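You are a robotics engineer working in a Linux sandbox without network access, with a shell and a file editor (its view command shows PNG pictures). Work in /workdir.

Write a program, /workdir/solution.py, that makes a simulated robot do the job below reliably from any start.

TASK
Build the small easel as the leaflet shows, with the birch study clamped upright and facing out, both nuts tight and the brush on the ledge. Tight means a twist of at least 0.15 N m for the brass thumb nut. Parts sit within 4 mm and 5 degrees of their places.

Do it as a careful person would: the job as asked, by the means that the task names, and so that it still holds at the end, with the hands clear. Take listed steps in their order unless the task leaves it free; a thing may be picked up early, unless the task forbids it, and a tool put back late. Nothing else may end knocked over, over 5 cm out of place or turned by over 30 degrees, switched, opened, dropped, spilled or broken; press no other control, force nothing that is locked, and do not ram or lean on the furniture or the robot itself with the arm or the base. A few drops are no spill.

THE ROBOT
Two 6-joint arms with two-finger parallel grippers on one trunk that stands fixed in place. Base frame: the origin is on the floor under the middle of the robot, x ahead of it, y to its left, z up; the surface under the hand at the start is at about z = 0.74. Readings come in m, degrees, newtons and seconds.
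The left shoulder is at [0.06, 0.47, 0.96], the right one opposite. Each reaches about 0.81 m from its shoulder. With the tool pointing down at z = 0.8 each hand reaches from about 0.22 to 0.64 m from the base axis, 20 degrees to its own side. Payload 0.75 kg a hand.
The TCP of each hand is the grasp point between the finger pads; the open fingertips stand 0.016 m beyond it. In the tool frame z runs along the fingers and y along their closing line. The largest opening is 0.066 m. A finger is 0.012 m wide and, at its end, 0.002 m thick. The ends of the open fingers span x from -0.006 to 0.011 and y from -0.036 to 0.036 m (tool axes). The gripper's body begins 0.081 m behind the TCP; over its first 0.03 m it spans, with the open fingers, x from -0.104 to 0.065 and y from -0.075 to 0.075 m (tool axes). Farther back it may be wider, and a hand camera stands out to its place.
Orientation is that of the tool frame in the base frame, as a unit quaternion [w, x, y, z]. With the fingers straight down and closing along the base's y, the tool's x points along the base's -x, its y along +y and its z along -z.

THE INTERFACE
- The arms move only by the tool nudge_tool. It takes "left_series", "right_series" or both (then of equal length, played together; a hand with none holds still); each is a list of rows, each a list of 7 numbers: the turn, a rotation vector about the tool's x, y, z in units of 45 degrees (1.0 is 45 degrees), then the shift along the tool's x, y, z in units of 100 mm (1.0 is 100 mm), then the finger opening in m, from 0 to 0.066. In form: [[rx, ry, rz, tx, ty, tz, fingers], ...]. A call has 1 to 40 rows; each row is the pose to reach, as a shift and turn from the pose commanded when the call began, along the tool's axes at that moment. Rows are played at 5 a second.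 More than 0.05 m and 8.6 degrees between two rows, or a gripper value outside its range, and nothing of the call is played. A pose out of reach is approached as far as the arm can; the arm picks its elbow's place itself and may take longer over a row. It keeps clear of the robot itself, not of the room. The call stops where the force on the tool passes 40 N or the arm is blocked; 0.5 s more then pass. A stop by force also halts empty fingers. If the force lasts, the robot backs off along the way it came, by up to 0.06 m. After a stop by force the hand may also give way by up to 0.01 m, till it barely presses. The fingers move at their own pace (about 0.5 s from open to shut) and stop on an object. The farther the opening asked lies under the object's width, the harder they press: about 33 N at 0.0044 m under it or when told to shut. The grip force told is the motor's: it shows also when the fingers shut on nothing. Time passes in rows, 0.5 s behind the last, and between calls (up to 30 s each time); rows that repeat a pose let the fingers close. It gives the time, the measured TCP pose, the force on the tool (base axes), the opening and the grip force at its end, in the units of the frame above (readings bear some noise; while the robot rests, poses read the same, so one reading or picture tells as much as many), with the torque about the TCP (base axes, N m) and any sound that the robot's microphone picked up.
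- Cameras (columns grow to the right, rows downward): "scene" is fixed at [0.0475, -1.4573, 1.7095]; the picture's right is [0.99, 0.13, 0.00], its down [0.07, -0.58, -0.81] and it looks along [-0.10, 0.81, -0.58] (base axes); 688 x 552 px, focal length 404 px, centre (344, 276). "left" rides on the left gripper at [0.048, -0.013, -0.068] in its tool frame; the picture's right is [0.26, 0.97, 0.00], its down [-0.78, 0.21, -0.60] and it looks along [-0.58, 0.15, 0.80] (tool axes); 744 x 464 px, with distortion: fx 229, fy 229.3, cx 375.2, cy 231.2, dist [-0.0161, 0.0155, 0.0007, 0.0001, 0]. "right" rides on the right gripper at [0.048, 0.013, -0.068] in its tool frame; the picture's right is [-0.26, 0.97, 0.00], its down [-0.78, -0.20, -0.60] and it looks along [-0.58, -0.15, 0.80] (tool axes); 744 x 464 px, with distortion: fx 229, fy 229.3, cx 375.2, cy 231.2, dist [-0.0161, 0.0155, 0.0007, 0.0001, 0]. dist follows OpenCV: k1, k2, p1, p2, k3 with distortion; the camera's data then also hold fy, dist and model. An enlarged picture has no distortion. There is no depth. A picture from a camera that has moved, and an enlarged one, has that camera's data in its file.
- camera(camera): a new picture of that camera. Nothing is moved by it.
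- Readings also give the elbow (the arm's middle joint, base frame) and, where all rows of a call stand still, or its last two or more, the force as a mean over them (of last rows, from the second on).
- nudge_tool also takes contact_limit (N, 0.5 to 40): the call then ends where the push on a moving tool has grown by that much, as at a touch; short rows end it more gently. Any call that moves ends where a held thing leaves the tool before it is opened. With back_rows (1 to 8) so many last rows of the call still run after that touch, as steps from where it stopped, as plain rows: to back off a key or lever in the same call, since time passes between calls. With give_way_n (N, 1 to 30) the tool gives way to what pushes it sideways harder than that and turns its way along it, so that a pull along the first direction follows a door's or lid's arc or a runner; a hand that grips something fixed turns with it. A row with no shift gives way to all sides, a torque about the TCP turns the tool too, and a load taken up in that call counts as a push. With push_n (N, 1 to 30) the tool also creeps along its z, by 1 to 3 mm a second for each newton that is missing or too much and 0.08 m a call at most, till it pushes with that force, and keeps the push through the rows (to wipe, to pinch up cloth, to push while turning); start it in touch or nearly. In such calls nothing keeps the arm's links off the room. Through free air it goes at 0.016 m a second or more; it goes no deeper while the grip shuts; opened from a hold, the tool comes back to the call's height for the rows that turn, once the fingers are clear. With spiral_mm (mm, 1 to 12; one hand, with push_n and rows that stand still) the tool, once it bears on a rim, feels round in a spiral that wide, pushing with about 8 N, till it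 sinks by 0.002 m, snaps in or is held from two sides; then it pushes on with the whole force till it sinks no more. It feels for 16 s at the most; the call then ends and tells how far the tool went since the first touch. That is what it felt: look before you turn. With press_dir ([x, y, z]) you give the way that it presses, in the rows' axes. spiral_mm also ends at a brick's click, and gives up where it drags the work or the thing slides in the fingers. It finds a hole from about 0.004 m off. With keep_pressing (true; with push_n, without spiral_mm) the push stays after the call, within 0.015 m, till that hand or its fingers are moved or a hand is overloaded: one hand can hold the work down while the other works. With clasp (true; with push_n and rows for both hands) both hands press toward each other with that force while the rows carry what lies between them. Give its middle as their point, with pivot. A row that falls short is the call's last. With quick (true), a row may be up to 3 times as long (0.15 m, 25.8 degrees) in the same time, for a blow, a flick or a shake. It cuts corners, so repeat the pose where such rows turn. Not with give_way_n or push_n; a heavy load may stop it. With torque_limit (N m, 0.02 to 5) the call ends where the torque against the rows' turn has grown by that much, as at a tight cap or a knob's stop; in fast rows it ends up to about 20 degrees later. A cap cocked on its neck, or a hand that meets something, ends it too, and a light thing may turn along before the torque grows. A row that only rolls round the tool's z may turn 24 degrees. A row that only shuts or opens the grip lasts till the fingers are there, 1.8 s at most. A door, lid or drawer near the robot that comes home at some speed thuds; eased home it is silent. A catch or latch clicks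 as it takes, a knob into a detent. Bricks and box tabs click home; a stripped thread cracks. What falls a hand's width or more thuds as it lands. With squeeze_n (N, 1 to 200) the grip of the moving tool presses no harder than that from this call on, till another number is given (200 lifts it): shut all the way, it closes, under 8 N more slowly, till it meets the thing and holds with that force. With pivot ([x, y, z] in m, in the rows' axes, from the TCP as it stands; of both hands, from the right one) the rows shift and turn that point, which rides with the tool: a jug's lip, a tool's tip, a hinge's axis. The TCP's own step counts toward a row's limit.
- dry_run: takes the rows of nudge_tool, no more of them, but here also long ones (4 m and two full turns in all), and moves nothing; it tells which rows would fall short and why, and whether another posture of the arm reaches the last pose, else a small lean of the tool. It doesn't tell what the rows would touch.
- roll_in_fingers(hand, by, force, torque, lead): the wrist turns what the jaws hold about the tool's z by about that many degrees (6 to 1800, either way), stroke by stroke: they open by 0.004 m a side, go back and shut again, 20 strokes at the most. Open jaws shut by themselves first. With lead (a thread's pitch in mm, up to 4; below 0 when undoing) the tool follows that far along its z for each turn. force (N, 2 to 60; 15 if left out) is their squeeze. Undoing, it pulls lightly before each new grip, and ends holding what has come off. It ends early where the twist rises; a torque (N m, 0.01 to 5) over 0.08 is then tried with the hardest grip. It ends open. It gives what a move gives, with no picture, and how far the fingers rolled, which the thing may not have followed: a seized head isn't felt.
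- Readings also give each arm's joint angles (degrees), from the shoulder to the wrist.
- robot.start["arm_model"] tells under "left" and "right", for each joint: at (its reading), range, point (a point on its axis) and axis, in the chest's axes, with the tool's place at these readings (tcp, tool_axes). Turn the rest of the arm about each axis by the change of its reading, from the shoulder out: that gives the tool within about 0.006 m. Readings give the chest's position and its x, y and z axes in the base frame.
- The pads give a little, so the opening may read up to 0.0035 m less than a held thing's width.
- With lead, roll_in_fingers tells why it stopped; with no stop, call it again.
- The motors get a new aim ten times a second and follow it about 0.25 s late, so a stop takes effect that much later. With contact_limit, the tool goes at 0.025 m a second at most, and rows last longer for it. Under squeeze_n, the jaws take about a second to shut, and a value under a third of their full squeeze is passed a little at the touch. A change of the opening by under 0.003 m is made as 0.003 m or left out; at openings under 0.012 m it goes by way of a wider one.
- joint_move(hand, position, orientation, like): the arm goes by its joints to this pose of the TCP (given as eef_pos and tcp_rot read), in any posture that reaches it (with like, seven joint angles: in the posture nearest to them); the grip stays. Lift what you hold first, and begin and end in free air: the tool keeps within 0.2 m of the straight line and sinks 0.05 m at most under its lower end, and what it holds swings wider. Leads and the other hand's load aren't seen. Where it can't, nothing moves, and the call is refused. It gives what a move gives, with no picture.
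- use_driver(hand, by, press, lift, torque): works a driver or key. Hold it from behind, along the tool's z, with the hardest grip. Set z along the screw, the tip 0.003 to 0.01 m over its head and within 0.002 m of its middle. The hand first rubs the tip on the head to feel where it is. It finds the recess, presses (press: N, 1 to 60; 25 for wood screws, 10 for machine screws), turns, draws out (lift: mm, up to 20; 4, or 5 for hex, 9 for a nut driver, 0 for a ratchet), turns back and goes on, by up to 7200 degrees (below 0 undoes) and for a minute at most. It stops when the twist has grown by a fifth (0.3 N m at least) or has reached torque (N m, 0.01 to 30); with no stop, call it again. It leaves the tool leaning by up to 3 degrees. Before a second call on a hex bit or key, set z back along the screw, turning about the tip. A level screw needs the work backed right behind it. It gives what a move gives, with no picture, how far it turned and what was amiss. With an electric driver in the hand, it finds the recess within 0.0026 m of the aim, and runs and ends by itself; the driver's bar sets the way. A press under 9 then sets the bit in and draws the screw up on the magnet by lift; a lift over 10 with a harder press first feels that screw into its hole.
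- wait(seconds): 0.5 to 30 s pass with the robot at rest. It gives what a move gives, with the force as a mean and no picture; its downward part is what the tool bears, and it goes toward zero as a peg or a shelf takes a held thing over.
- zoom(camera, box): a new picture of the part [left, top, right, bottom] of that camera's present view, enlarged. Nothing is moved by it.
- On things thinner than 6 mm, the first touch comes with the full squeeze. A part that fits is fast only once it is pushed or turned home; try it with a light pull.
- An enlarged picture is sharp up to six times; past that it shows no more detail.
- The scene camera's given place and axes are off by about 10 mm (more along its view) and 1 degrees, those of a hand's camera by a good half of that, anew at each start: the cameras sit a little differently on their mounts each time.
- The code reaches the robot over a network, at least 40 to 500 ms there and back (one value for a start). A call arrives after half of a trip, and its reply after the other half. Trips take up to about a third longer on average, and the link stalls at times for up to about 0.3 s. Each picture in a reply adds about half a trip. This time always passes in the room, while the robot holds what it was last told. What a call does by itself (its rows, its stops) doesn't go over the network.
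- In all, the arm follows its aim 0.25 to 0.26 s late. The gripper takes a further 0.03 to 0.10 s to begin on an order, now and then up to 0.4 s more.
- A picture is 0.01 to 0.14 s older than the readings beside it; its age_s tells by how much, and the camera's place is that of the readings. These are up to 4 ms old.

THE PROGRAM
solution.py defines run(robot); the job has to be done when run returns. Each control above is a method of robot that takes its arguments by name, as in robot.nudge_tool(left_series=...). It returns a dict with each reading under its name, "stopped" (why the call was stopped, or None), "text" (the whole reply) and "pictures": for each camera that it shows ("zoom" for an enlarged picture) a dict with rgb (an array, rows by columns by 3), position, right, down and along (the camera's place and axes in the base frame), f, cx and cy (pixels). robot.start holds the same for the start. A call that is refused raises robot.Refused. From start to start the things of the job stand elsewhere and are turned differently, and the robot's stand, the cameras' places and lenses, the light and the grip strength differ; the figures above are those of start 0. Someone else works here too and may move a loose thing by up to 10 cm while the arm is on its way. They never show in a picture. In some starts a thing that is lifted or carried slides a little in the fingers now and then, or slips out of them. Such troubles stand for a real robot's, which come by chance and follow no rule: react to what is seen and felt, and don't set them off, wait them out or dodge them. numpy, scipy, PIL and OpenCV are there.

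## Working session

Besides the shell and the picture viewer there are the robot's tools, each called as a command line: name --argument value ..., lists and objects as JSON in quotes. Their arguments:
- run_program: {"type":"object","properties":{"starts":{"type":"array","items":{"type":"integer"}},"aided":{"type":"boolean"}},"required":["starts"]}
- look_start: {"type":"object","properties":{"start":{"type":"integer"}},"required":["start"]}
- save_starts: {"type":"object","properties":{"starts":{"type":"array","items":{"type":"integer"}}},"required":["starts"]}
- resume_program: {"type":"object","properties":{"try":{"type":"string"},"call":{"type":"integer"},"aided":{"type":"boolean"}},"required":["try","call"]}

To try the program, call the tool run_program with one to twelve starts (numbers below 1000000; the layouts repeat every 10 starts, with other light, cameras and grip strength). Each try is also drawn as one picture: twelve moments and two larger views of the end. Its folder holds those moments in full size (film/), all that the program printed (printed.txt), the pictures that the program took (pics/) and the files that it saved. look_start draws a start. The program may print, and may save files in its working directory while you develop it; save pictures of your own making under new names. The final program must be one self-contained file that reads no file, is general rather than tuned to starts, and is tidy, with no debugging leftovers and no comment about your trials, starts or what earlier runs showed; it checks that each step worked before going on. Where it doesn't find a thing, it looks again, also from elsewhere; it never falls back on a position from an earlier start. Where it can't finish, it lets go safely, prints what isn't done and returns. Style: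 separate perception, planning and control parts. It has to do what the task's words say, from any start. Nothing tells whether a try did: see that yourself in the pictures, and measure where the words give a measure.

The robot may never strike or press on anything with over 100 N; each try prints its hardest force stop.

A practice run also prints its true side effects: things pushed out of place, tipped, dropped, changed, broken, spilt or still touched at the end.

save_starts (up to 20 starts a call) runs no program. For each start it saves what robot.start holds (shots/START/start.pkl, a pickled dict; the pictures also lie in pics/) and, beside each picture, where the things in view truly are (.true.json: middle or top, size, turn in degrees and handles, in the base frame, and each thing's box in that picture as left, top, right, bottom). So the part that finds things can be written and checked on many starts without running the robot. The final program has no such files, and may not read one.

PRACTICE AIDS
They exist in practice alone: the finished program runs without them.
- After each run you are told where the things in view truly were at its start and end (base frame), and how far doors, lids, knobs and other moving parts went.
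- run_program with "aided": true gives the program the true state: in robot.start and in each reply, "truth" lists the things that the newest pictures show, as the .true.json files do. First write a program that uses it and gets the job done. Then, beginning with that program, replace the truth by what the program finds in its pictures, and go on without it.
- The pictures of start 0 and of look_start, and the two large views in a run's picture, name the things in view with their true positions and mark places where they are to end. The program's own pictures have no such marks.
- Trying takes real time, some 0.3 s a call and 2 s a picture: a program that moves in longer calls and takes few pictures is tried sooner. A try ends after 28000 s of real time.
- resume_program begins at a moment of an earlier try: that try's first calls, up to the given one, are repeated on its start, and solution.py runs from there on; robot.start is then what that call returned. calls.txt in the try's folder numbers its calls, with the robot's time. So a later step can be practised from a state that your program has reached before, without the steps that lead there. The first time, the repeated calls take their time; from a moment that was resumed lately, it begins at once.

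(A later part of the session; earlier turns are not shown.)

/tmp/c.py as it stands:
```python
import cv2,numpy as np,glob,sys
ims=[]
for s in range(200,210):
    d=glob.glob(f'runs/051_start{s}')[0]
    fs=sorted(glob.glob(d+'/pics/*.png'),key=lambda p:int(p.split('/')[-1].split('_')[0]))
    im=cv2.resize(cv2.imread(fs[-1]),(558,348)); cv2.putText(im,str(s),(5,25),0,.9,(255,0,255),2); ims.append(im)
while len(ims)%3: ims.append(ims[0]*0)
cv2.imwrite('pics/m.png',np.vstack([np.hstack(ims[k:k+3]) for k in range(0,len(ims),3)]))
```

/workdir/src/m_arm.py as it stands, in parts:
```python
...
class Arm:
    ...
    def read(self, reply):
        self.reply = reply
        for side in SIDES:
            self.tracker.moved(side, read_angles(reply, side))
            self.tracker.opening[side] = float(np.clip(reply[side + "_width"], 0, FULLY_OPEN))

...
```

View /workdir/pics/m.png

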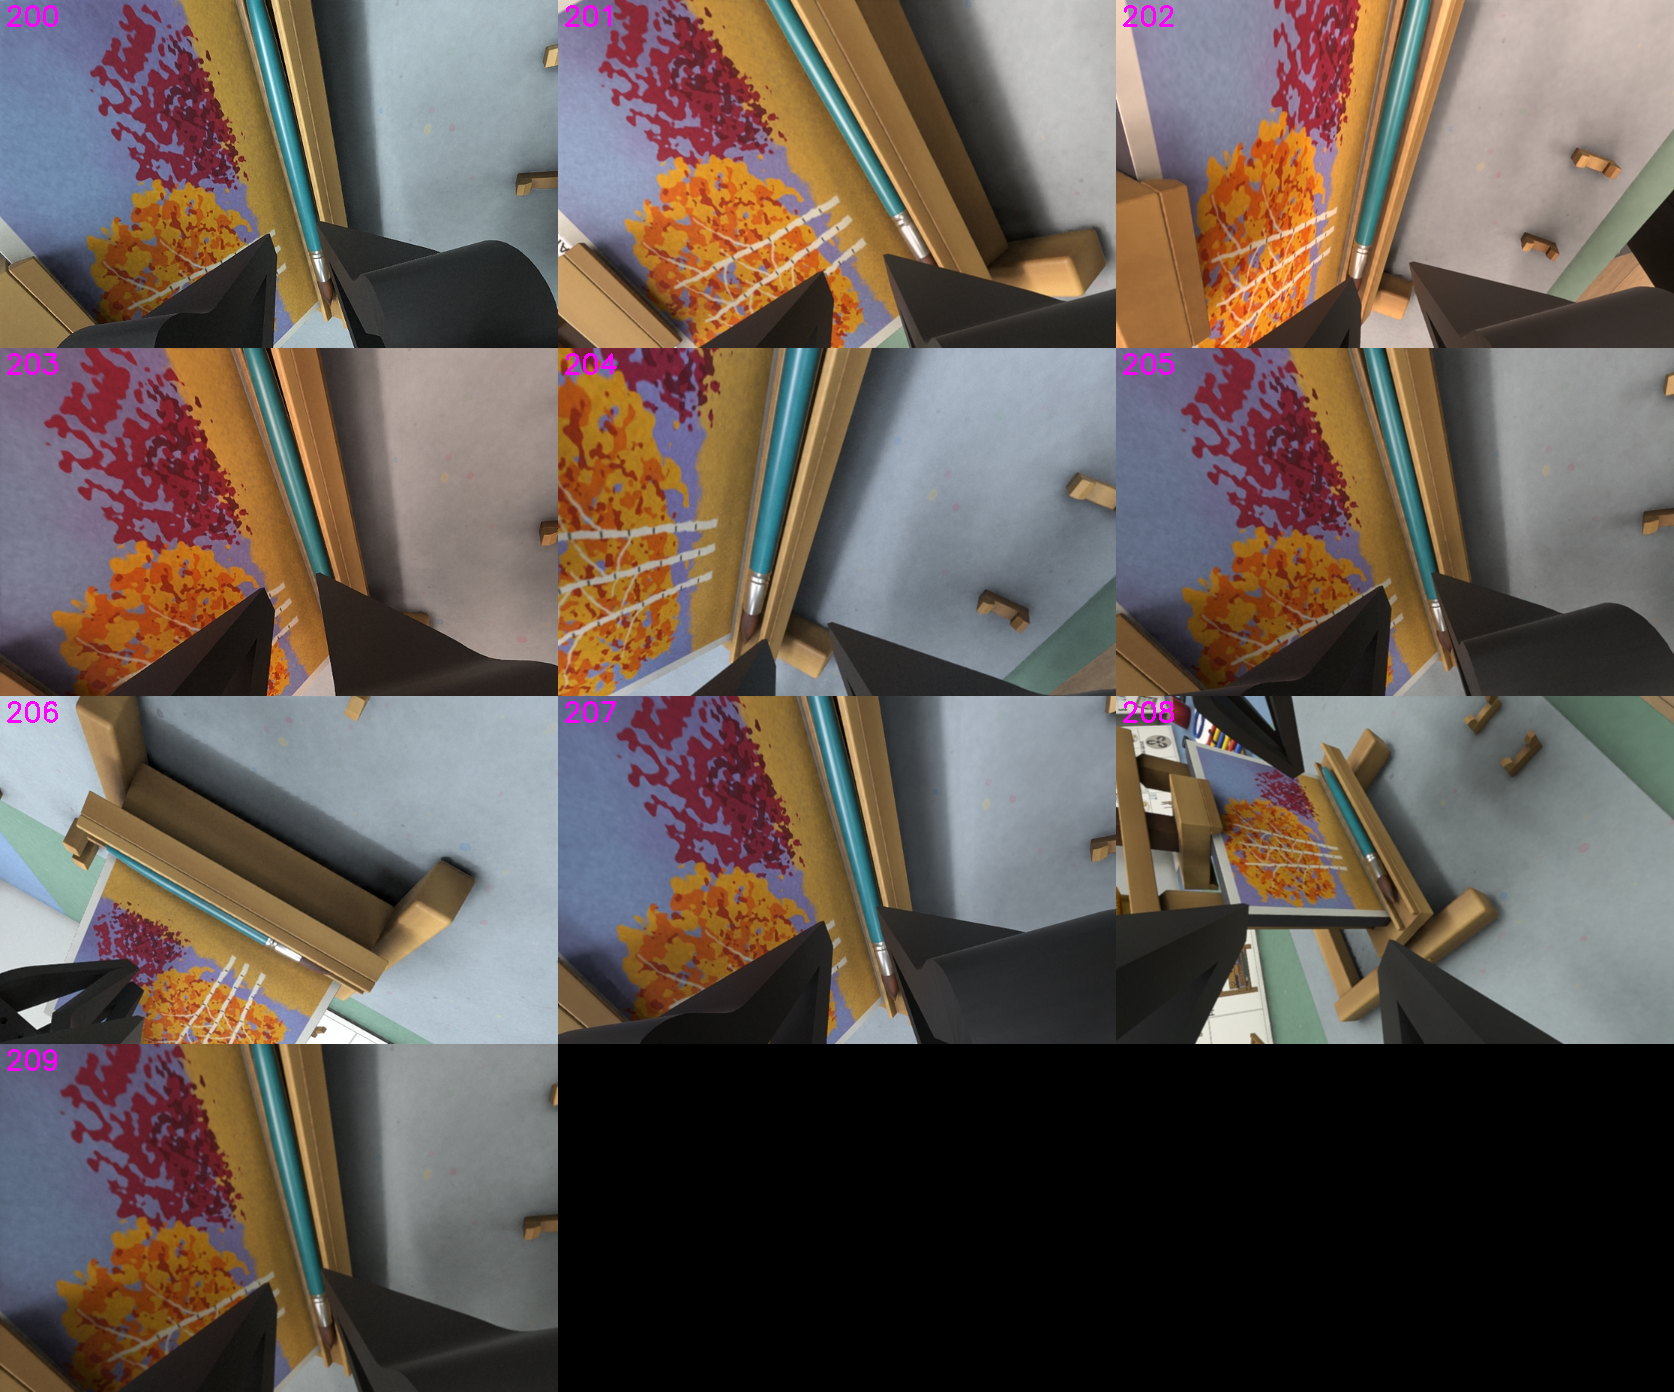

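View /workdir/runs/051_start207/film.png

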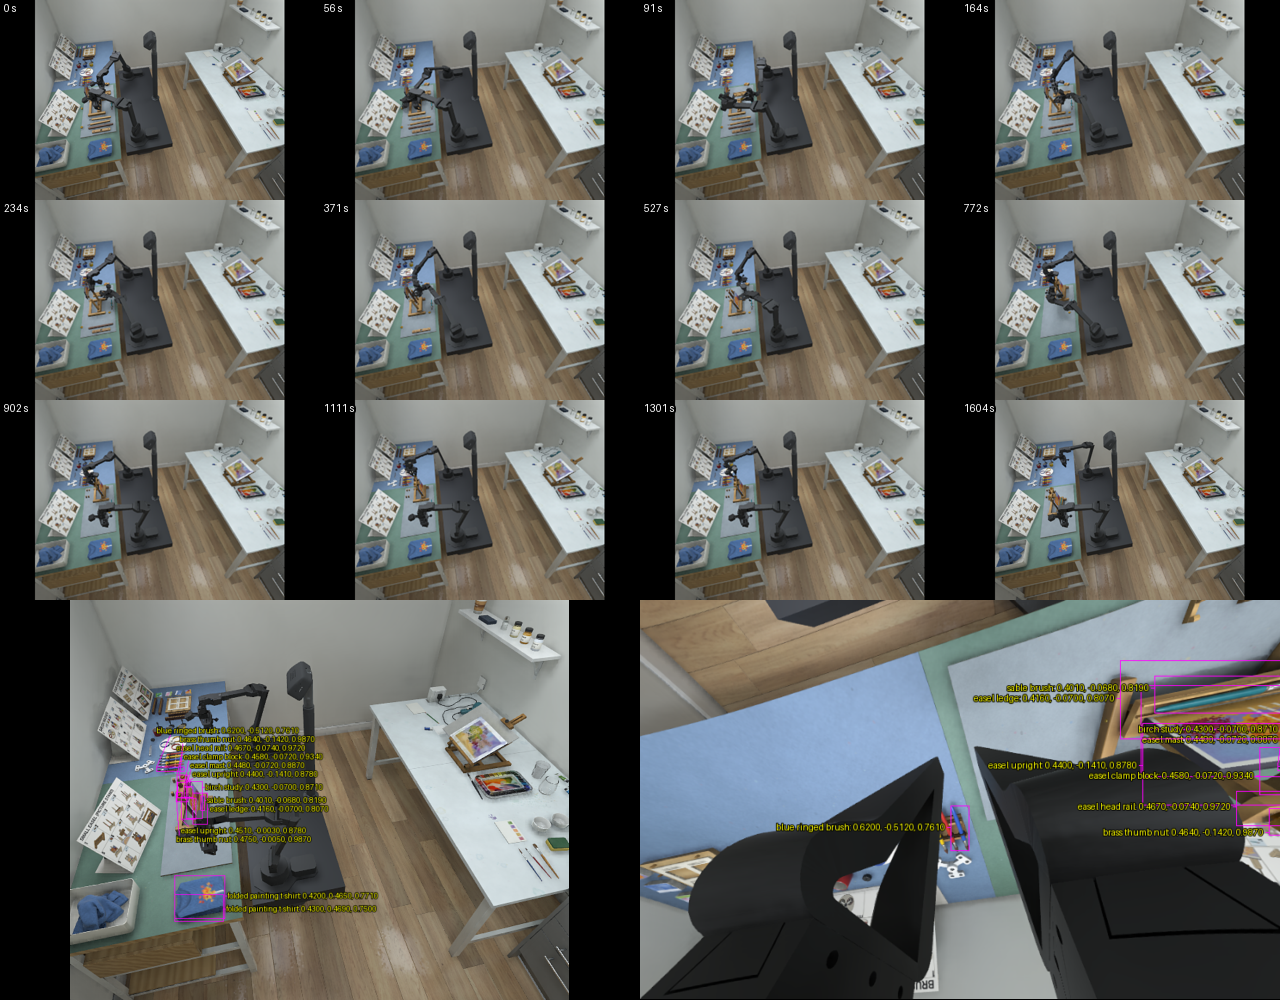

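run_program --starts '[210,211,212,213,214,215,216,217,218,219]'

```text
start 210: the program ran to its end; ended at 1572 s after 909 calls; force stops 0; side effects: none; picture: runs/052_start210/film.png
truly, at the start (base frame, m): easel upright middle [0.475, 0.051, 0.759], turned -92.0 degrees; easel upright middle [0.485, 0.109, 0.759], turned -88.0 degrees; easel mast middle [0.465, 0.157, 0.759], turned -89.0 degrees; easel ledge middle [0.463, -0.33, 0.761], turned -179.0 degrees; birch study middle [0.625, -0.375, 0.813], turned -90.0 degrees; easel clamp block middle [0.565, -0.442, 0.763], turned 113.0 degrees; easel head rail middle [0.46, 0.212, 0.758], turned -1.0 degrees; sable brush middle [0.345, -0.12, 0.765], turned -112.0 degrees; brass thumb nut middle [0.629, 0.217, 0.759], turned -128.0 degrees; brass thumb nut middle [0.621, 0.068, 0.759], turned -179.0 degrees; easel base middle [0.507, -0.12, 0.774], turned -90.0 degrees; easel work board middle [0.49, -0.12, 0.759], turned -90.0 degrees; folded painting t-shirt middle [0.47, 0.415, 0.771], turned -89.0 degrees; folded painting t-shirt middle [0.48, 0.419, 0.75], turned -91.0 degrees
truly, at the end (base frame, m): easel upright middle [0.5, -0.188, 0.878], turned -90.0 degrees; easel upright middle [0.5, -0.049, 0.878], turned -90.0 degrees; easel mast middle [0.502, -0.119, 0.887], turned -90.0 degrees; easel ledge middle [0.471, -0.118, 0.807], turned -90.0 degrees; birch study middle [0.484, -0.119, 0.872], turned -90.0 degrees; easel clamp block middle [0.513, -0.12, 0.934], turned 90.0 degrees; easel head rail middle [0.521, -0.119, 0.972], turned 89.0 degrees; sable brush middle [0.456, -0.119, 0.819], turned -180.0 degrees; brass thumb nut middle [0.524, -0.188, 0.987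], turned -163.0 degrees; brass thumb nut middle [0.524, -0.049, 0.987], turned 65.0 degrees; folded painting t-shirt middle [0.47, 0.415, 0.771], turned -89.0 degrees; folded painting t-shirt middle [0.48, 0.419, 0.75], turned -91.0 degrees
Trying again: the upright 2 is not where it was
Trying again: the mast does not show from the hand
The nut 1 is down on the rail and tightened with 0.27 N m
The nut 2 is down on the rail and tightened with 0.28 N m

start 211: the program ran to its end; ended at 1747 s after 920 calls; force stops 0; side effects: none; picture: runs/052_start211/film.png
truly, at the start (base frame, m): easel upright middle [0.425, 0.101, 0.759], turned -92.0 degrees; easel upright middle [0.435, 0.159, 0.759], turned -88.0 degrees; easel mast middle [0.415, 0.207, 0.759], turned -89.0 degrees; easel ledge middle [0.444, -0.265, 0.761], turned -177.0 degrees; birch study middle [0.575, -0.325, 0.813], turned -90.0 degrees; easel clamp block middle [0.432, -0.358, 0.763], turned 95.0 degrees; easel head rail middle [0.376, 0.279, 0.758], turned -6.0 degrees; sable brush middle [0.295, -0.07, 0.765], turned -110.0 degrees; brass thumb nut middle [0.602, 0.033, 0.759], turned -106.0 degrees; brass thumb nut middle [0.625, 0.13, 0.752], turned -89.0 degrees; easel base middle [0.457, -0.07, 0.774], turned -90.0 degrees; easel work board middle [0.44, -0.07, 0.759], turned -90.0 degrees
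truly, at the end (base frame, m): easel upright middle [0.45, -0.001, 0.878], turned -90.0 degrees; easel upright middle [0.45, -0.14, 0.878], turned 90.0 degrees; easel mast middle [0.452, -0.071, 0.887], turned -90.0 degrees; easel ledge middle [0.421, -0.071, 0.807], turned -90.0 degrees; birch study middle [0.435, -0.072, 0.871], turned -90.0 degrees; easel clamp block middle [0.463, -0.071, 0.934], turned -90.0 degrees; easel head rail middle [0.472, -0.071, 0.972], turned 90.0 degrees; sable brush middle [0.406, -0.072, 0.819], turned 0.0 degrees; brass thumb nut middle [0.474, -0.002, 0.987], turned -151.0 degrees; brass thumb nut middle [0.474, -0.14, 0.987], turned -137.0 degrees; folded painting t-shirt middle [0.42, 0.465, 0.771], turned -89.0 degrees; folded painting t-shirt middle [0.43, 0.469, 0.75], turned -91.0 degrees; blue ringed brush middle [0.62, -0.512, 0.761], turned -90.0 degrees; red ringed brush middle [0.62, -0.544, 0.761], turned -90.0 degrees
The nut 1 is down on the rail and tightened with 0.23 N m
The nut 2 is down on the rail and tightened with 0.24 N m

start 212: the program ran to its end; ended at 1947 s after 1037 calls; force stops 0; side effects: none; picture: runs/052_start212/film.png
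truly, at the start (base frame, m): easel upright middle [0.475, 0.101, 0.759], turned -92.0 degrees; easel upright middle [0.485, 0.159, 0.759], turned -88.0 degrees; easel mast middle [0.465, 0.207, 0.759], turned -89.0 degrees; easel ledge middle [0.352, -0.338, 0.761], turned -102.0 degrees; birch study middle [0.625, -0.325, 0.813], turned -90.0 degrees; easel clamp block middle [0.493, -0.419, 0.763], turned -13.0 degrees; easel head rail middle [0.46, 0.262, 0.758], turned -1.0 degrees; sable brush middle [0.345, -0.07, 0.765], turned -94.0 degrees; brass thumb nut middle [0.372, 0.046, 0.759], turned -84.0 degrees; brass thumb nut middle [0.673, 0.243, 0.752], turned 85.0 degrees; easel base middle [0.507, -0.07, 0.774], turned -90.0 degrees; easel work board middle [0.49, -0.07, 0.759], turned -90.0 degrees; folded painting t-shirt middle [0.47, 0.465, 0.771], turned -89.0 degrees
truly, at the end (base frame, m): easel upright middle [0.5, -0.001, 0.878], turned -91.0 degrees; easel upright middle [0.498, -0.14, 0.878], turned 89.0 degrees; easel mast middle [0.501, -0.071, 0.887], turned -91.0 degrees; easel ledge middle [0.469, -0.07, 0.807], turned -91.0 degrees; birch study middle [0.483, -0.069, 0.871], turned -91.0 degrees; easel clamp block middle [0.512, -0.071, 0.934], turned 89.0 degrees; easel head rail middle [0.521, -0.072, 0.972], turned 89.0 degrees; sable brush middle [0.454, -0.07, 0.819], turned 179.0 degrees; brass thumb nut middle [0.524, -0.001, 0.987], turned -5.0 degrees; brass thumb nut middle [0.522, -0.14, 0.987], turned -162.0 degrees; folded painting t-shirt middle [0.47, 0.465, 0.771], turned -89.0 degrees; folded painting t-shirt middle [0.48, 0.469, 0.75], turned -91.0 degrees
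Trying again: the nut 2 did not come up
Trying again: the upright 2 did not come up
Trying again: there is no way to handle the upright 2
Trying again: the clamp did not come up
Trying again: the nut 1 is not where it was
The nut 1 is down on the rail and tightened with 0.25 N m
Trying again: the right arm was stopped on its way
Trying again: the nut 2 is not where it was
Trying again: the nut 2 does not show from the hand
Trying again: the left arm cannot reach that far
The nut 2 is down on the rail and tightened with 0.24 N m

start 213: the program ran to its end; ended at 1823 s after 929 calls; force stops 0; side effects: none; picture: runs/052_start213/film.png
truly, at the start (base frame, m): easel upright middle [0.475, 0.151, 0.759], turned -92.0 degrees; easel upright middle [0.485, 0.209, 0.759], turned -88.0 degrees; easel mast middle [0.465, 0.257, 0.759], turned -89.0 degrees; easel ledge middle [0.407, -0.23, 0.761], turned -21.0 degrees; birch study middle [0.625, -0.275, 0.813], turned -90.0 degrees; easel clamp block middle [0.384, -0.393, 0.759], turned -35.0 degrees; easel head rail middle [0.46, 0.312, 0.758], turned -1.0 degrees; sable brush middle [0.345, -0.02, 0.765], turned -107.0 degrees; brass thumb nut middle [0.656, 0.227, 0.759], turned -163.0 degrees; brass thumb nut middle [0.655, 0.118, 0.759], turned 71.0 degrees; easel base middle [0.508, -0.02, 0.774], turned -90.0 degrees; easel work board middle [0.49, -0.02, 0.759], turned -90.0 degrees; folded painting t-shirt middle [0.47, 0.516, 0.771], turned -89.0 degrees
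truly, at the end (base frame, m): easel upright middle [0.504, -0.088, 0.878], turned 92.0 degrees; easel upright middle [0.499, 0.05, 0.878], turned -88.0 degrees; easel mast middle [0.504, -0.019, 0.887], turned 92.0 degrees; easel ledge middle [0.472, -0.02, 0.807], turned -88.0 degrees; birch study middle [0.486, -0.02, 0.871], turned -88.0 degrees; easel clamp block middle [0.514, -0.018, 0.934], turned 92.0 degrees; easel head rail middle [0.524, -0.018, 0.972], turned 92.0 degrees; sable brush middle [0.458, -0.022, 0.819], turned 2.0 degrees; brass thumb nut middle [0.523, 0.051, 0.987], turned -175.0 degrees; brass thumb nut middle [0.528, -0.087, 0.987], turned -125.0 degrees; folded painting t-shirt middle [0.47, 0.516, 0.771], turned -89.0 degrees; folded painting t-shirt middle [0.48, 0.52, 0.75], turned -91.0 degrees
Trying again: the mast does not show from the hand
The nut 1 is down on the rail and tightened with 0.27 N m
The nut 2 is down on the rail and tightened with 0.32 N m

start 214: the program ran to its end; ended at 1542 s after 954 calls; force stops 0; side effects: none; picture: runs/052_start214/film.png
truly, at the start (base frame, m): easel upright middle [0.475, 0.151, 0.759], turned -92.0 degrees; easel upright middle [0.485, 0.209, 0.759], turned -88.0 degrees; easel mast middle [0.465, 0.257, 0.759], turned -89.0 degrees; easel ledge middle [0.337, -0.31, 0.761], turned -93.0 degrees; birch study middle [0.625, -0.275, 0.813], turned -90.0 degrees; easel clamp block middle [0.572, -0.311, 0.763], turned 15.0 degrees; easel head rail middle [0.443, 0.327, 0.758], turned 178.0 degrees; sable brush middle [0.345, -0.02, 0.765], turned -106.0 degrees; brass thumb nut middle [0.634, 0.204, 0.759], turned -67.0 degrees; brass thumb nut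 middle [0.661, 0.132, 0.759], turned 148.0 degrees; easel base middle [0.508, -0.02, 0.774], turned -90.0 degrees; easel work board middle [0.49, -0.02, 0.759], turned -90.0 degrees; folded painting t-shirt middle [0.47, 0.516, 0.771], turned -89.0 degrees; folded painting t-shirt middle [0.48, 0.52, 0.75], turned -91.0 degrees
truly, at the end (base frame, m): easel upright middle [0.498, -0.09, 0.878], turned 91.0 degrees; easel upright middle [0.495, 0.048, 0.878], turned -89.0 degrees; easel mast middle [0.499, -0.021, 0.887], turned -89.0 degrees; easel ledge middle [0.467, -0.022, 0.807], turned -89.0 degrees; birch study middle [0.481, -0.022, 0.871], turned -89.0 degrees; easel clamp block middle [0.509, -0.021, 0.934], turned 91.0 degrees; easel head rail middle [0.518, -0.021, 0.972], turned -89.0 degrees; sable brush middle [0.452, -0.019, 0.819], turned -179.0 degrees; brass thumb nut middle [0.519, 0.049, 0.987], turned -127.0 degrees; brass thumb nut middle [0.522, -0.09, 0.987], turned 160.0 degrees; folded painting t-shirt middle [0.47, 0.516, 0.771], turned -89.0 degrees; folded painting t-shirt middle [0.48, 0.52, 0.75], turned -91.0 degrees
The nut 1 is down on the rail and tightened with 0.22 N m
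The nut 2 is down on the rail and tightened with 0.24 N m
Trying again: the fingers do not get round the brush

start 215: the program ran to its end; ended at 1517 s after 860 calls; force stops 0; side effects: none; picture: runs/052_start215/film.png
truly, at the start (base frame, m): easel upright middle [0.425, 0.051, 0.759], turned -92.0 degrees; easel upright middle [0.435, 0.109, 0.759], turned -88.0 degrees; easel mast middle [0.415, 0.157, 0.759], turned -89.0 degrees; easel ledge middle [0.405, -0.334, 0.761], turned 1.0 degrees; birch study middle [0.575, -0.375, 0.813], turned -90.0 degrees; easel clamp block middle [0.339, -0.421, 0.763], turned 13.0 degrees; easel head rail middle [0.476, 0.202, 0.758], turned 178.0 degrees; sable brush middle [0.295, -0.12, 0.765], turned -104.0 degrees; brass thumb nut middle [0.582, 0.014, 0.759], turned 165.0 degrees; brass thumb nut middle [0.325, 0.214, 0.759], turned 86.0 degrees; easel base middle [0.457, -0.12, 0.774], turned -90.0 degrees; easel work board middle [0.44, -0.12, 0.759], turned -90.0 degrees; folded painting t-shirt middle [0.42, 0.415, 0.771], turned -89.0 degrees; folded painting t-shirt middle [0.43, 0.419, 0.75], turned -91.0 degrees
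truly, at the end (base frame, m): easel upright middle [0.449, -0.19, 0.878], turned -90.0 degrees; easel upright middle [0.449, -0.051, 0.878], turned -90.0 degrees; easel mast middle [0.452, -0.121, 0.887], turned -90.0 degrees; easel ledge middle [0.42, -0.121, 0.807], turned -90.0 degrees; birch study middle [0.433, -0.121, 0.871], turned -90.0 degrees; easel clamp block middle [0.462, -0.12, 0.934], turned -90.0 degrees; easel head rail middle [0.471, -0.121, 0.972], turned -90.0 degrees; sable brush middle [0.405, -0.12, 0.819], turned 0.0 degrees; brass thumb nut middle [0.473, -0.052, 0.987], turned -161.0 degrees; brass thumb nut middle [0.473, -0.19, 0.987], turned -147.0 degrees; folded painting t-shirt middle [0.42, 0.415, 0.771], turned -89.0 degrees; folded painting t-shirt middle [0.43, 0.419, 0.75], turned -91.0 degrees; easel base middle [0.456, -0.121, 0.774], turned -90.0 degrees
Trying again: the nut 1 is not where it was
The nut 1 is down on the rail and tightened with 0.27 N m
The nut 2 is down on the rail and tightened with 0.26 N m

start 216: the program ran to its end; ended at 1778 s after 919 calls; force stops 0; side effects: none; picture: runs/052_start216/film.png
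truly, at the start (base frame, m): easel upright middle [0.525, 0.151, 0.759], turned -92.0 degrees; easel upright middle [0.535, 0.209, 0.759], turned -88.0 degrees; easel mast middle [0.515, 0.257, 0.759], turned -89.0 degrees; easel ledge middle [0.523, -0.238, 0.761], turned 158.0 degrees; birch study middle [0.675, -0.275, 0.813], turned -90.0 degrees; easel clamp block middle [0.443, -0.383, 0.759], turned -15.0 degrees; easel head rail middle [0.569, 0.347, 0.758], turned 177.0 degrees; sable brush middle [0.395, -0.02, 0.765], turned -105.0 degrees; brass thumb nut middle [0.697, 0.331, 0.759], turned -173.0 degrees; brass thumb nut middle [0.416, 0.34, 0.759], turned 169.0 degrees; easel base middle [0.557, -0.02, 0.774], turned -90.0 degrees; easel work board middle [0.54, -0.02, 0.759], turned -90.0 degrees; folded painting t-shirt middle [0.52, 0.515, 0.771], turned -89.0 degrees; folded painting t-shirt middle [0.53, 0.519, 0.75], turned -91.0 degrees
truly, at the end (base frame, m): easel upright middle [0.549, 0.048, 0.878], turned -90.0 degrees; easel upright middle [0.548, -0.091, 0.878], turned 90.0 degrees; easel mast middle [0.551, -0.022, 0.887], turned -90.0 degrees; easel ledge middle [0.519, -0.022, 0.807], turned -90.0 degrees; birch study middle [0.533, -0.023, 0.871], turned -90.0 degrees; easel clamp block middle [0.561, -0.022, 0.934], turned -90.0 degrees; easel head rail middle [0.57, -0.023, 0.972], turned -90.0 degrees; sable brush middle [0.504, -0.02, 0.819], turned 0.0 degrees; brass thumb nut middle [0.573, 0.047, 0.987], turned -119.0 degrees; brass thumb nut middle [0.572, -0.091, 0.987], turned -169.0 degrees; folded painting t-shirt middle [0.52, 0.515, 0.771], turned -89.0 degrees; folded painting t-shirt middle [0.53, 0.519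, 0.75], turned -91.0 degrees
The nut 1 is down on the rail and tightened with 0.28 N m
The nut 2 is down on the rail and tightened with 0.24 N m

start 217: the program ran to its end; ended at 1952 s after 1081 calls; force stops 0; side effects: none; picture: runs/052_start217/film.png
truly, at the start (base frame, m): easel upright middle [0.425, 0.101, 0.759], turned -92.0 degrees; easel upright middle [0.435, 0.159, 0.759], turned -88.0 degrees; easel mast middle [0.415, 0.207, 0.759], turned -89.0 degrees; easel ledge middle [0.405, -0.284, 0.761], turned 1.0 degrees; birch study middle [0.575, -0.325, 0.813], turned -90.0 degrees; easel clamp block middle [0.347, -0.451, 0.761], turned 67.0 degrees; easel head rail middle [0.41, 0.262, 0.758], turned -1.0 degrees; sable brush middle [0.295, -0.07, 0.765], turned -107.0 degrees; brass thumb nut middle [0.607, 0.179, 0.759], turned 5.0 degrees; brass thumb nut middle [0.627, -0.096, 0.752], turned -88.0 degrees; easel base middle [0.458, -0.07, 0.774], turned -90.0 degrees; easel work board middle [0.44, -0.07, 0.759], turned -90.0 degrees; folded painting t-shirt middle [0.42, 0.465, 0.771], turned -89.0 degrees
truly, at the end (base frame, m): easel upright middle [0.445, -0.141, 0.878], turned 88.0 degrees; easel upright middle [0.45, -0.002, 0.878], turned -92.0 degrees; easel mast middle [0.45, -0.072, 0.887], turned 88.0 degrees; easel ledge middle [0.418, -0.071, 0.807], turned -92.0 degrees; birch study middle [0.432, -0.072, 0.871], turned -92.0 degrees; easel clamp block middle [0.46, -0.073, 0.934], turned -92.0 degrees; easel head rail middle [0.468, -0.074, 0.972], turned -93.0 degrees; sable brush middle [0.403, -0.069, 0.819], turned 178.0 degrees; brass thumb nut middle [0.474, -0.004, 0.987],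 turned 80.0 degrees; brass thumb nut middle [0.469, -0.142, 0.987], turned 141.0 degrees; folded painting t-shirt middle [0.42, 0.465, 0.771], turned -89.0 degrees; folded painting t-shirt middle [0.43, 0.47, 0.75], turned -91.0 degrees; blue ringed brush middle [0.62, -0.512, 0.761], turned -90.0 degrees; red ringed brush middle [0.62, -0.543, 0.761], turned -90.0 degrees
Trying again: the ledge does not go down
Trying again: the rail is not where it was
The nut 1 is down on the rail and tightened with 0.36 N m
The nut 2 is down on the rail and tightened with 0.38 N m

start 218: the program ran to its end; ended at 1863 s after 1084 calls; force stops 0; side effects: none; picture: runs/052_start218/film.png
truly, at the start (base frame, m): easel upright middle [0.475, 0.151, 0.759], turned -92.0 degrees; easel upright middle [0.485, 0.209, 0.759], turned -88.0 degrees; easel mast middle [0.465, 0.257, 0.759], turned -89.0 degrees; easel ledge middle [0.405, -0.228, 0.761], turned -17.0 degrees; birch study middle [0.625, -0.275, 0.813], turned -90.0 degrees; easel clamp block middle [0.519, -0.344, 0.763], turned 127.0 degrees; easel head rail middle [0.45, 0.332, 0.758], turned -162.0 degrees; sable brush middle [0.345, -0.02, 0.765], turned -107.0 degrees; brass thumb nut middle [0.659, 0.143, 0.759], turned 126.0 degrees; brass thumb nut middle [0.569, 0.324, 0.759], turned -157.0 degrees; easel base middle [0.507, -0.02, 0.774], turned -90.0 degrees; easel work board middle [0.49, -0.02, 0.759], turned -90.0 degrees
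truly, at the end (base frame, m): easel upright middle [0.49, -0.093, 0.878], turned 87.0 degrees; easel upright middle [0.498, 0.045, 0.878], turned -93.0 degrees; easel mast middle [0.496, -0.024, 0.887], turned -93.0 degrees; easel ledge middle [0.464, -0.023, 0.807], turned -93.0 degrees; birch study middle [0.478, -0.026, 0.871], turned -93.0 degrees; easel clamp block middle [0.506, -0.024, 0.934], turned -93.0 degrees; easel head rail middle [0.516, -0.025, 0.972], turned 87.0 degrees; sable brush middle [0.45, -0.023, 0.819], turned -3.0 degrees; brass thumb nut middle [0.521, 0.044, 0.987], turned 7.0 degrees; brass thumb nut middle [0.514, -0.094, 0.987], turned 155.0 degrees; folded painting t-shirt middle [0.47, 0.515, 0.771], turned -89.0 degrees; folded painting t-shirt middle [0.48, 0.519, 0.75], turned -91.0 degrees
Trying again: the fingers have slid off the nut 1
The nut 1 is down on the rail and tightened with 0.24 N m
The nut 2 is down on the rail and tightened with 0.28 N m

start 219: the program ran to its end; ended at 1493 s after 851 calls; force stops 0; side effects: none; picture: runs/052_start219/film.png
truly, at the start (base frame, m): easel upright middle [0.425, 0.101, 0.759], turned -92.0 degrees; easel upright middle [0.435, 0.159, 0.759], turned -88.0 degrees; easel mast middle [0.415, 0.207, 0.759], turned -89.0 degrees; easel ledge middle [0.412, -0.246, 0.761], turned -7.0 degrees; birch study middle [0.575, -0.325, 0.813], turned -90.0 degrees; easel clamp block middle [0.311, -0.389, 0.763], turned 147.0 degrees; easel head rail middle [0.41, 0.262, 0.758], turned -1.0 degrees; sable brush middle [0.295, -0.07, 0.765], turned -110.0 degrees; brass thumb nut middle [0.609, 0.08, 0.759], turned 63.0 degrees; brass thumb nut middle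 [0.582, -0.095, 0.759], turned 54.0 degrees; easel base middle [0.457, -0.07, 0.774], turned -90.0 degrees; easel work board middle [0.44, -0.07, 0.759], turned -90.0 degrees; folded painting t-shirt middle [0.42, 0.465, 0.771], turned -89.0 degrees; folded painting t-shirt middle [0.43, 0.469, 0.75], turned -91.0 degrees
truly, at the end (base frame, m): easel upright middle [0.445, -0.142, 0.878], turned -92.0 degrees; easel upright middle [0.449, -0.003, 0.878], turned -91.0 degrees; easel mast middle [0.449, -0.073, 0.887], turned -92.0 degrees; easel ledge middle [0.417, -0.072, 0.807], turned -92.0 degrees; birch study middle [0.431, -0.071, 0.871], turned -92.0 degrees; easel clamp block middle [0.459, -0.073, 0.934], turned -92.0 degrees; easel head rail middle [0.467, -0.074, 0.972], turned -91.0 degrees; sable brush middle [0.403, -0.072, 0.819], turned 178.0 degrees; brass thumb nut middle [0.473, -0.004, 0.987], turned 109.0 degrees; brass thumb nut middle [0.469, -0.143, 0.987], turned -173.0 degrees; folded painting t-shirt middle [0.42, 0.465, 0.771], turned -89.0 degrees; folded painting t-shirt middle [0.43, 0.469, 0.75], turned -91.0 degrees; blue ringed brush middle [0.62, -0.512, 0.761], turned -90.0 degrees
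The nut 1 is down on the rail and tightened with 0.29 N m
The nut 2 is down on the rail and tightened with 0.29 N m
```

```bash
cd /workdir && cmp solution.py runs/052_start219/solution.py && cmp solution.py runs/051_start200/solution.py && echo same && cat > /tmp/r.py <<'E'
import numpy as np
# start: near upright, far upright, ledge, study, brush (x, y in mm), from the reported true end places
D={200:(503,-188,500,-49,471,-119,484,-118,457,-118),201:(443,-143,448,-5,416,-73,429,-75,401,-72),202:(504,-140,502,-1,474,-71,488,-72,459,-70),
203:(502,-89,500,50,471,-20,485,-20,457,-21),204:(501,-90,501,48,471,-21,485,-22,457,-22),205:(445,-192,450,-52,418,-121,432,-120,403,-119),
206:(549,-88,552,51,521,-18,535,-18,506,-21),207:(440,-141,451,-3,416,-70,430,-70,401,-68),208:(502,-90,501,49,472,-21,486,-21,457,-21),
209:(444,-143,448,-4,417,-73,430,-74,402,-72),210:(500,-188,500,-49,471,-118,484,-119,456,-119),211:(450,-140,450,-1,421,-71,435,-72,406,-72),
212:(498,-140,500,-1,469,-70,483,-69,454,-70),213:(504,-88,499,50,472,-20,486,-20,458,-22),214:(498,-90,495,48,467,-22,481,-22,452,-19),
215:(449,-190,449,-51,420,-121,433,-121,405,-120),216:(548,-91,549,48,519,-22,533,-23,504,-20),217:(445,-141,450,-2,418,-71,432,-72,403,-69),
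218:(490,-93,498,45,464,-23,478,-26,450,-23),219:(445,-142,449,-3,417,-72,431,-71,403,-72)}
home={0:(507,-120),1:(457,-70),7:(457,-70),9:(457,-70),2:(507,-70),3:(507,-20),4:(507,-20),8:(507,-20),5:(457,-120),6:(557,-20)}
for s,v in D.items():
    a,b,l,st,br=np.array(v,float).reshape(5,2); y=(b-a)/np.linalg.norm(b-a); m=(a+b)/2
    print(s,'along the ledge: ledge %.1f study %.1f brush %.1f'%((l-m)@y,(st-m)@y,(br-m)@y),'| easel off %.0f mm, %.1f deg'%(np.linalg.norm(m+(6,0)-home[s%10]),np.degrees(np.arctan2(-y[0],y[1]))))
E
python /tmp/r.py; sed -i 's/range(200,210)/range(210,220)/; s/051_start/052_start/' /tmp/c.py && python /tmp/c.py; sed -n '/def play/,/def anchor/p' src/m_arm.py | head -70
```

```text
same
200 along the ledge: ledge 0.2 study 0.9 brush 1.5 | easel off 2 mm, 1.2 deg
201 along the ledge: ledge -0.1 study -1.6 brush 0.4 | easel off 7 mm, -2.1 deg
202 along the ledge: ledge -0.1 study -1.3 brush 1.1 | easel off 2 mm, 0.8 deg
203 along the ledge: ledge -0.1 study -0.3 brush -0.9 | easel off 0 mm, 0.8 deg
204 along the ledge: ledge 0.0 study -1.0 brush -1.0 | easel off 1 mm, -0.0 deg
205 along the ledge: ledge -0.1 study 1.4 brush 1.4 | easel off 4 mm, -2.0 deg
206 along the ledge: ledge -0.1 study 0.2 brush -3.5 | easel off 2 mm, -1.2 deg
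207 along the ledge: ledge -0.4 study 0.8 brush 0.5 | easel off 6 mm, -4.6 deg
208 along the ledge: ledge -0.3 study -0.4 brush -0.2 | easel off 1 mm, 0.4 deg
209 along the ledge: ledge -0.3 study -1.0 brush 0.2 | easel off 6 mm, -1.6 deg
210 along the ledge: ledge 0.5 study -0.5 brush -0.5 | easel off 2 mm, -0.0 deg
211 along the ledge: ledge -0.5 study -1.5 brush -1.5 | easel off 1 mm, -0.0 deg
212 along the ledge: ledge 0.1 study 1.3 brush -0.1 | easel off 2 mm, -0.8 deg
213 along the ledge: ledge 0.1 study -0.4 brush -1.4 | easel off 1 mm, 2.1 deg
214 along the ledge: ledge -0.4 study -0.7 brush 3.0 | easel off 5 mm, 1.2 deg
215 along the ledge: ledge -0.5 study -0.5 brush 0.5 | easel off 2 mm, -0.0 deg
216 along the ledge: ledge -0.7 study -1.6 brush 1.2 | easel off 3 mm, -0.4 deg
217 along the ledge: ledge -0.6 study -1.1 brush 0.9 | easel off 4 mm, -2.1 deg
218 along the ledge: ledge -0.7 study -2.9 brush -1.5 | easel off 8 mm, -3.3 deg
219 along the ledge: ledge -0.4 study 1.0 brush -0.8 | easel off 5 mm, -1.6 deg
    def play(self, commands, **options):
        """Sends commanded poses as rows. Tells whether all of them were played."""
        rows = [self.command]
        for command in commands:
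            far, turned = apart(rows[-1], command)
            count = int(np.ceil(max(far / 0.047, turned / 8.2, 0.5)))
            rows += [blend(rows[-1], command, (k + 1) / count) for k in range(count)]
        for start in range(1, len(rows), 40):
            steps = inv(self.command) @ np.array(rows[start:start + 40])
            series = [np.r_[turn_of(step) / 45, step[:3, 3] * 10, self.fingers].tolist() for step in steps]
            self.read(self.robot.nudge_tool(**{self.side + "_series": series}, **options))
            self.command = self.command @ steps[-1]
            if self.reply["stopped"] or "out of reach" in self.reply["text"]:
                self.resume()
                return False
        return True

    def give(self, angles, force):
        """By how much the joints give way when the tool pushes with a force (room axes)."""
        return (force @ ARM.tool(angles)[:3, :3]) @ ARM.jacobian(angles)[:3] / STIFFNESS

    def follow(self, path, pace, free=True, force=np.zeros(3), **options):
        """Moves along postures, leading each joint by its lag. Unless free, the tool may touch something or push with a force."""
        start = mark = self.tracker.readings[self.side]
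        aims = []
        for wanted in paced(path - self.tracker.offsets[self.side], pace):
            moving = np.abs(wanted - mark) > 0.02
            self.direction, mark = np.where(moving, np.sign(wanted - mark), self.direction), np.where(moving, wanted, mark)
            aims.append(wanted + self.lag.expected(self.weight(wanted), self.direction) + self.give(wanted, force))
        done = self.play(self.nominal.tool(np.array(aims)), **options)
        if done and free:
            self.lag.learn(self.weight(wanted), self.direction, aims[-1] - self.tracker.readings[self.side], wanted - start)
        return done

    def line(self, target, pace=SLOW, free=True, **options):
        """Moves the tool straight to a pose."""
        far, turned = apart(self.tool(), target)
        shares = np.linspace(0, 1, 2 + int(max(far / 0.008, turned / 3)))
        path = self.solve(np.array([blend(self.tool(), target, share) for share in shares]))
        path[0] = self.tracker.angles(self.side)
        if not np.isfinite(path).all():
            raise Trouble(f"the {self.side} arm cannot reach that far")
        return self.follow(path, pace, free, **options)

    def settle(self, target, tolerance, points=(PINCH,), loose=np.zeros(3)):
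        """Moves to a pose in free air, and corrects till some points of the tool are within tolerance of theirs.
        Along the loose direction they may be four times as far off. Gives how far off they are. It does not keep pressing on an obstacle."""
        for attempt in range(5):
            misses = apply(target, points) - apply(self.tool(), points)
            miss = np.linalg.norm(misses - 0.75 * np.outer(misses @ loose, loose), axis=1).max()
            if attempt > 1 and miss > BLOCKED:
                self.relax()
            if miss < tolerance or attempt == 4 or attempt > 1 and miss > BLOCKED:
                return miss
            if not self.line(target):
                raise Trouble(f"the {self.side} arm was stopped")

    def relax(self):
        """Lets the command follow the arm, so that it presses on nothing."""
        angles, self.direction = self.tracker.readings[self.side], np.zeros(6)
        self.play([self.nominal.tool(angles + self.lag.expected(self.weight(angles), self.direction))])

    def holds(self):
        """Waits for the fingers, and tells whether they are shut on something."""
        self.read(self.robot.wait(seconds=0.6))
        return self.fingers == 0 and self.tracker.opening[self.side] > 0.003

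    def grip(self, opening):
        """Opens the fingers so far, or shuts them. Gives the opening that they then have."""
        before, self.fingers = self.fingers, float(np.clip(opening, 0, FULLY_OPEN))
```

View /workdir/pics/m.png

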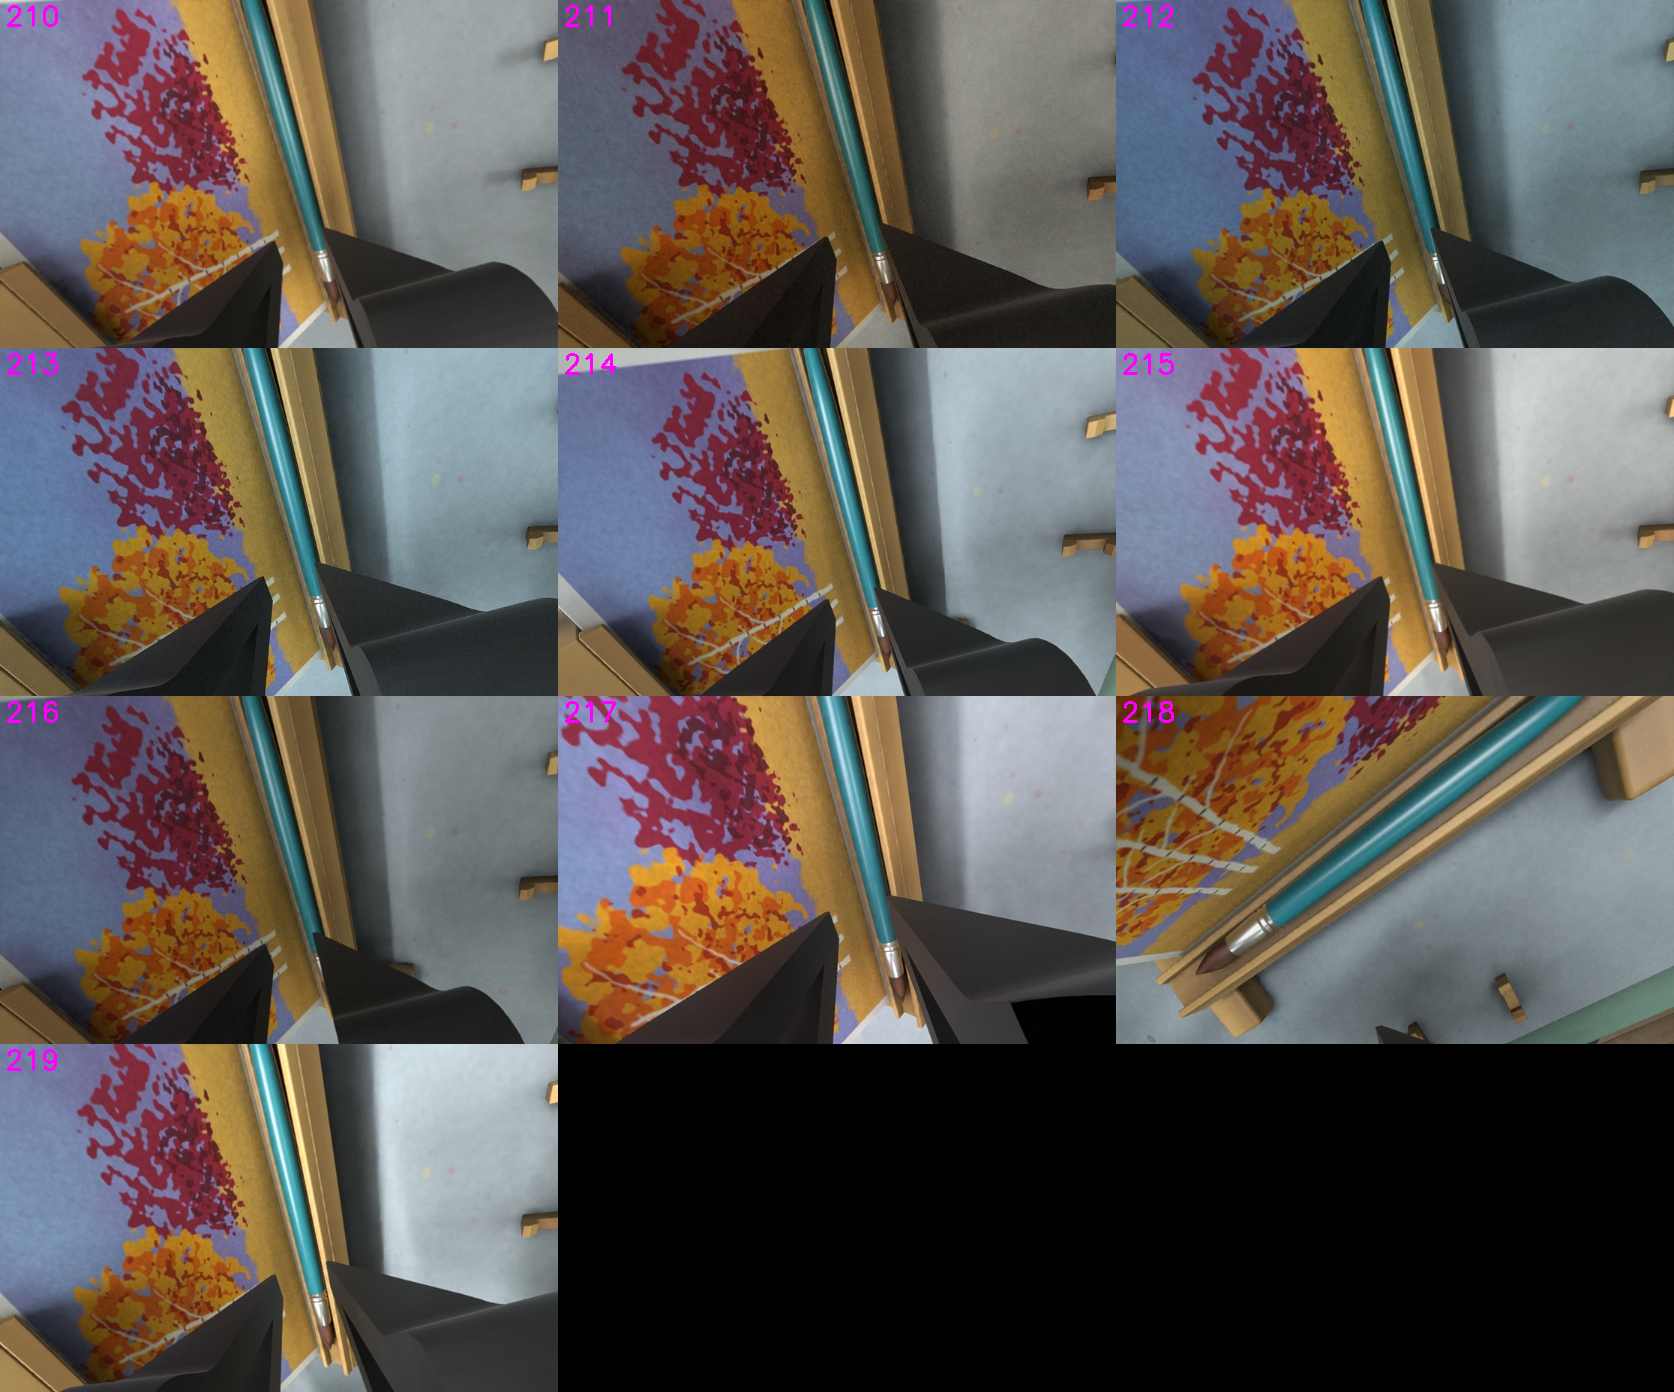

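```bash
cd /workdir && cat > /tmp/p.py <<'E'
import cv2,numpy as np,glob,re
ims=[]
for run in ('051_start203','051_start206','051_start207','052_start212'):
    d='runs/'+run; calls=[l.split() for l in open(d+'/calls.txt')]
    zs=[int(c[0]) for c in calls if c[-1]=='zoom']
    fs=sorted(glob.glob(d+'/pics/*zoom.png'),key=lambda p:int(p.split('/')[-1].split('_')[0]))
    waits=[int(c[0]) for c in calls if c[-1]=='wait']
    print(run,len(zs),len(fs),waits)
    off=len(zs)-len(fs); last=-99
    for w in waits:
        if w-last<12: continue
        last=w; k=[i for i,z in enumerate(zs) if z>w][0]-off
        for j,t in ((k-1,'before'),(k,'after'),(k+1,'after+1')):
            if 0<=j<len(fs):
                im=cv2.resize(cv2.imread(fs[j]),(290,181)); cv2.putText(im,f'{run[-3:]} {w} {t}',(4,16),0,.5,(255,0,255),2); ims.append(im)
while len(ims)%6: ims.append(ims[0]*0)
cv2.imwrite('pics/m.png',np.vstack([np.hstack(ims[k:k+6]) for k in range(0,len(ims),6)])); print(len(ims))
E
python /tmp/p.py; python - <<'E'
import glob,collections
c=collections.Counter()
for f in glob.glob('/workdir/runs/04*_start*/log.txt'):
    L=open(f).read().splitlines()
    for i,l in enumerate(L):
        for key in ('did not come up','stopped on its way'):
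            if 'TROUBLE' in l and key in l: c[key,any('left the tool' in x for x in L[max(0,i-14):i])]+=1
print(c)
E
```

```text
051_start203 348 348 [47, 48]
051_start206 379 379 [518, 519]
051_start207 373 373 [59, 389]
052_start212 388 388 [64, 65, 140, 141, 414, 415, 758]
24
Counter({('did not come up', True): 18, ('stopped on its way', True): 10})
```

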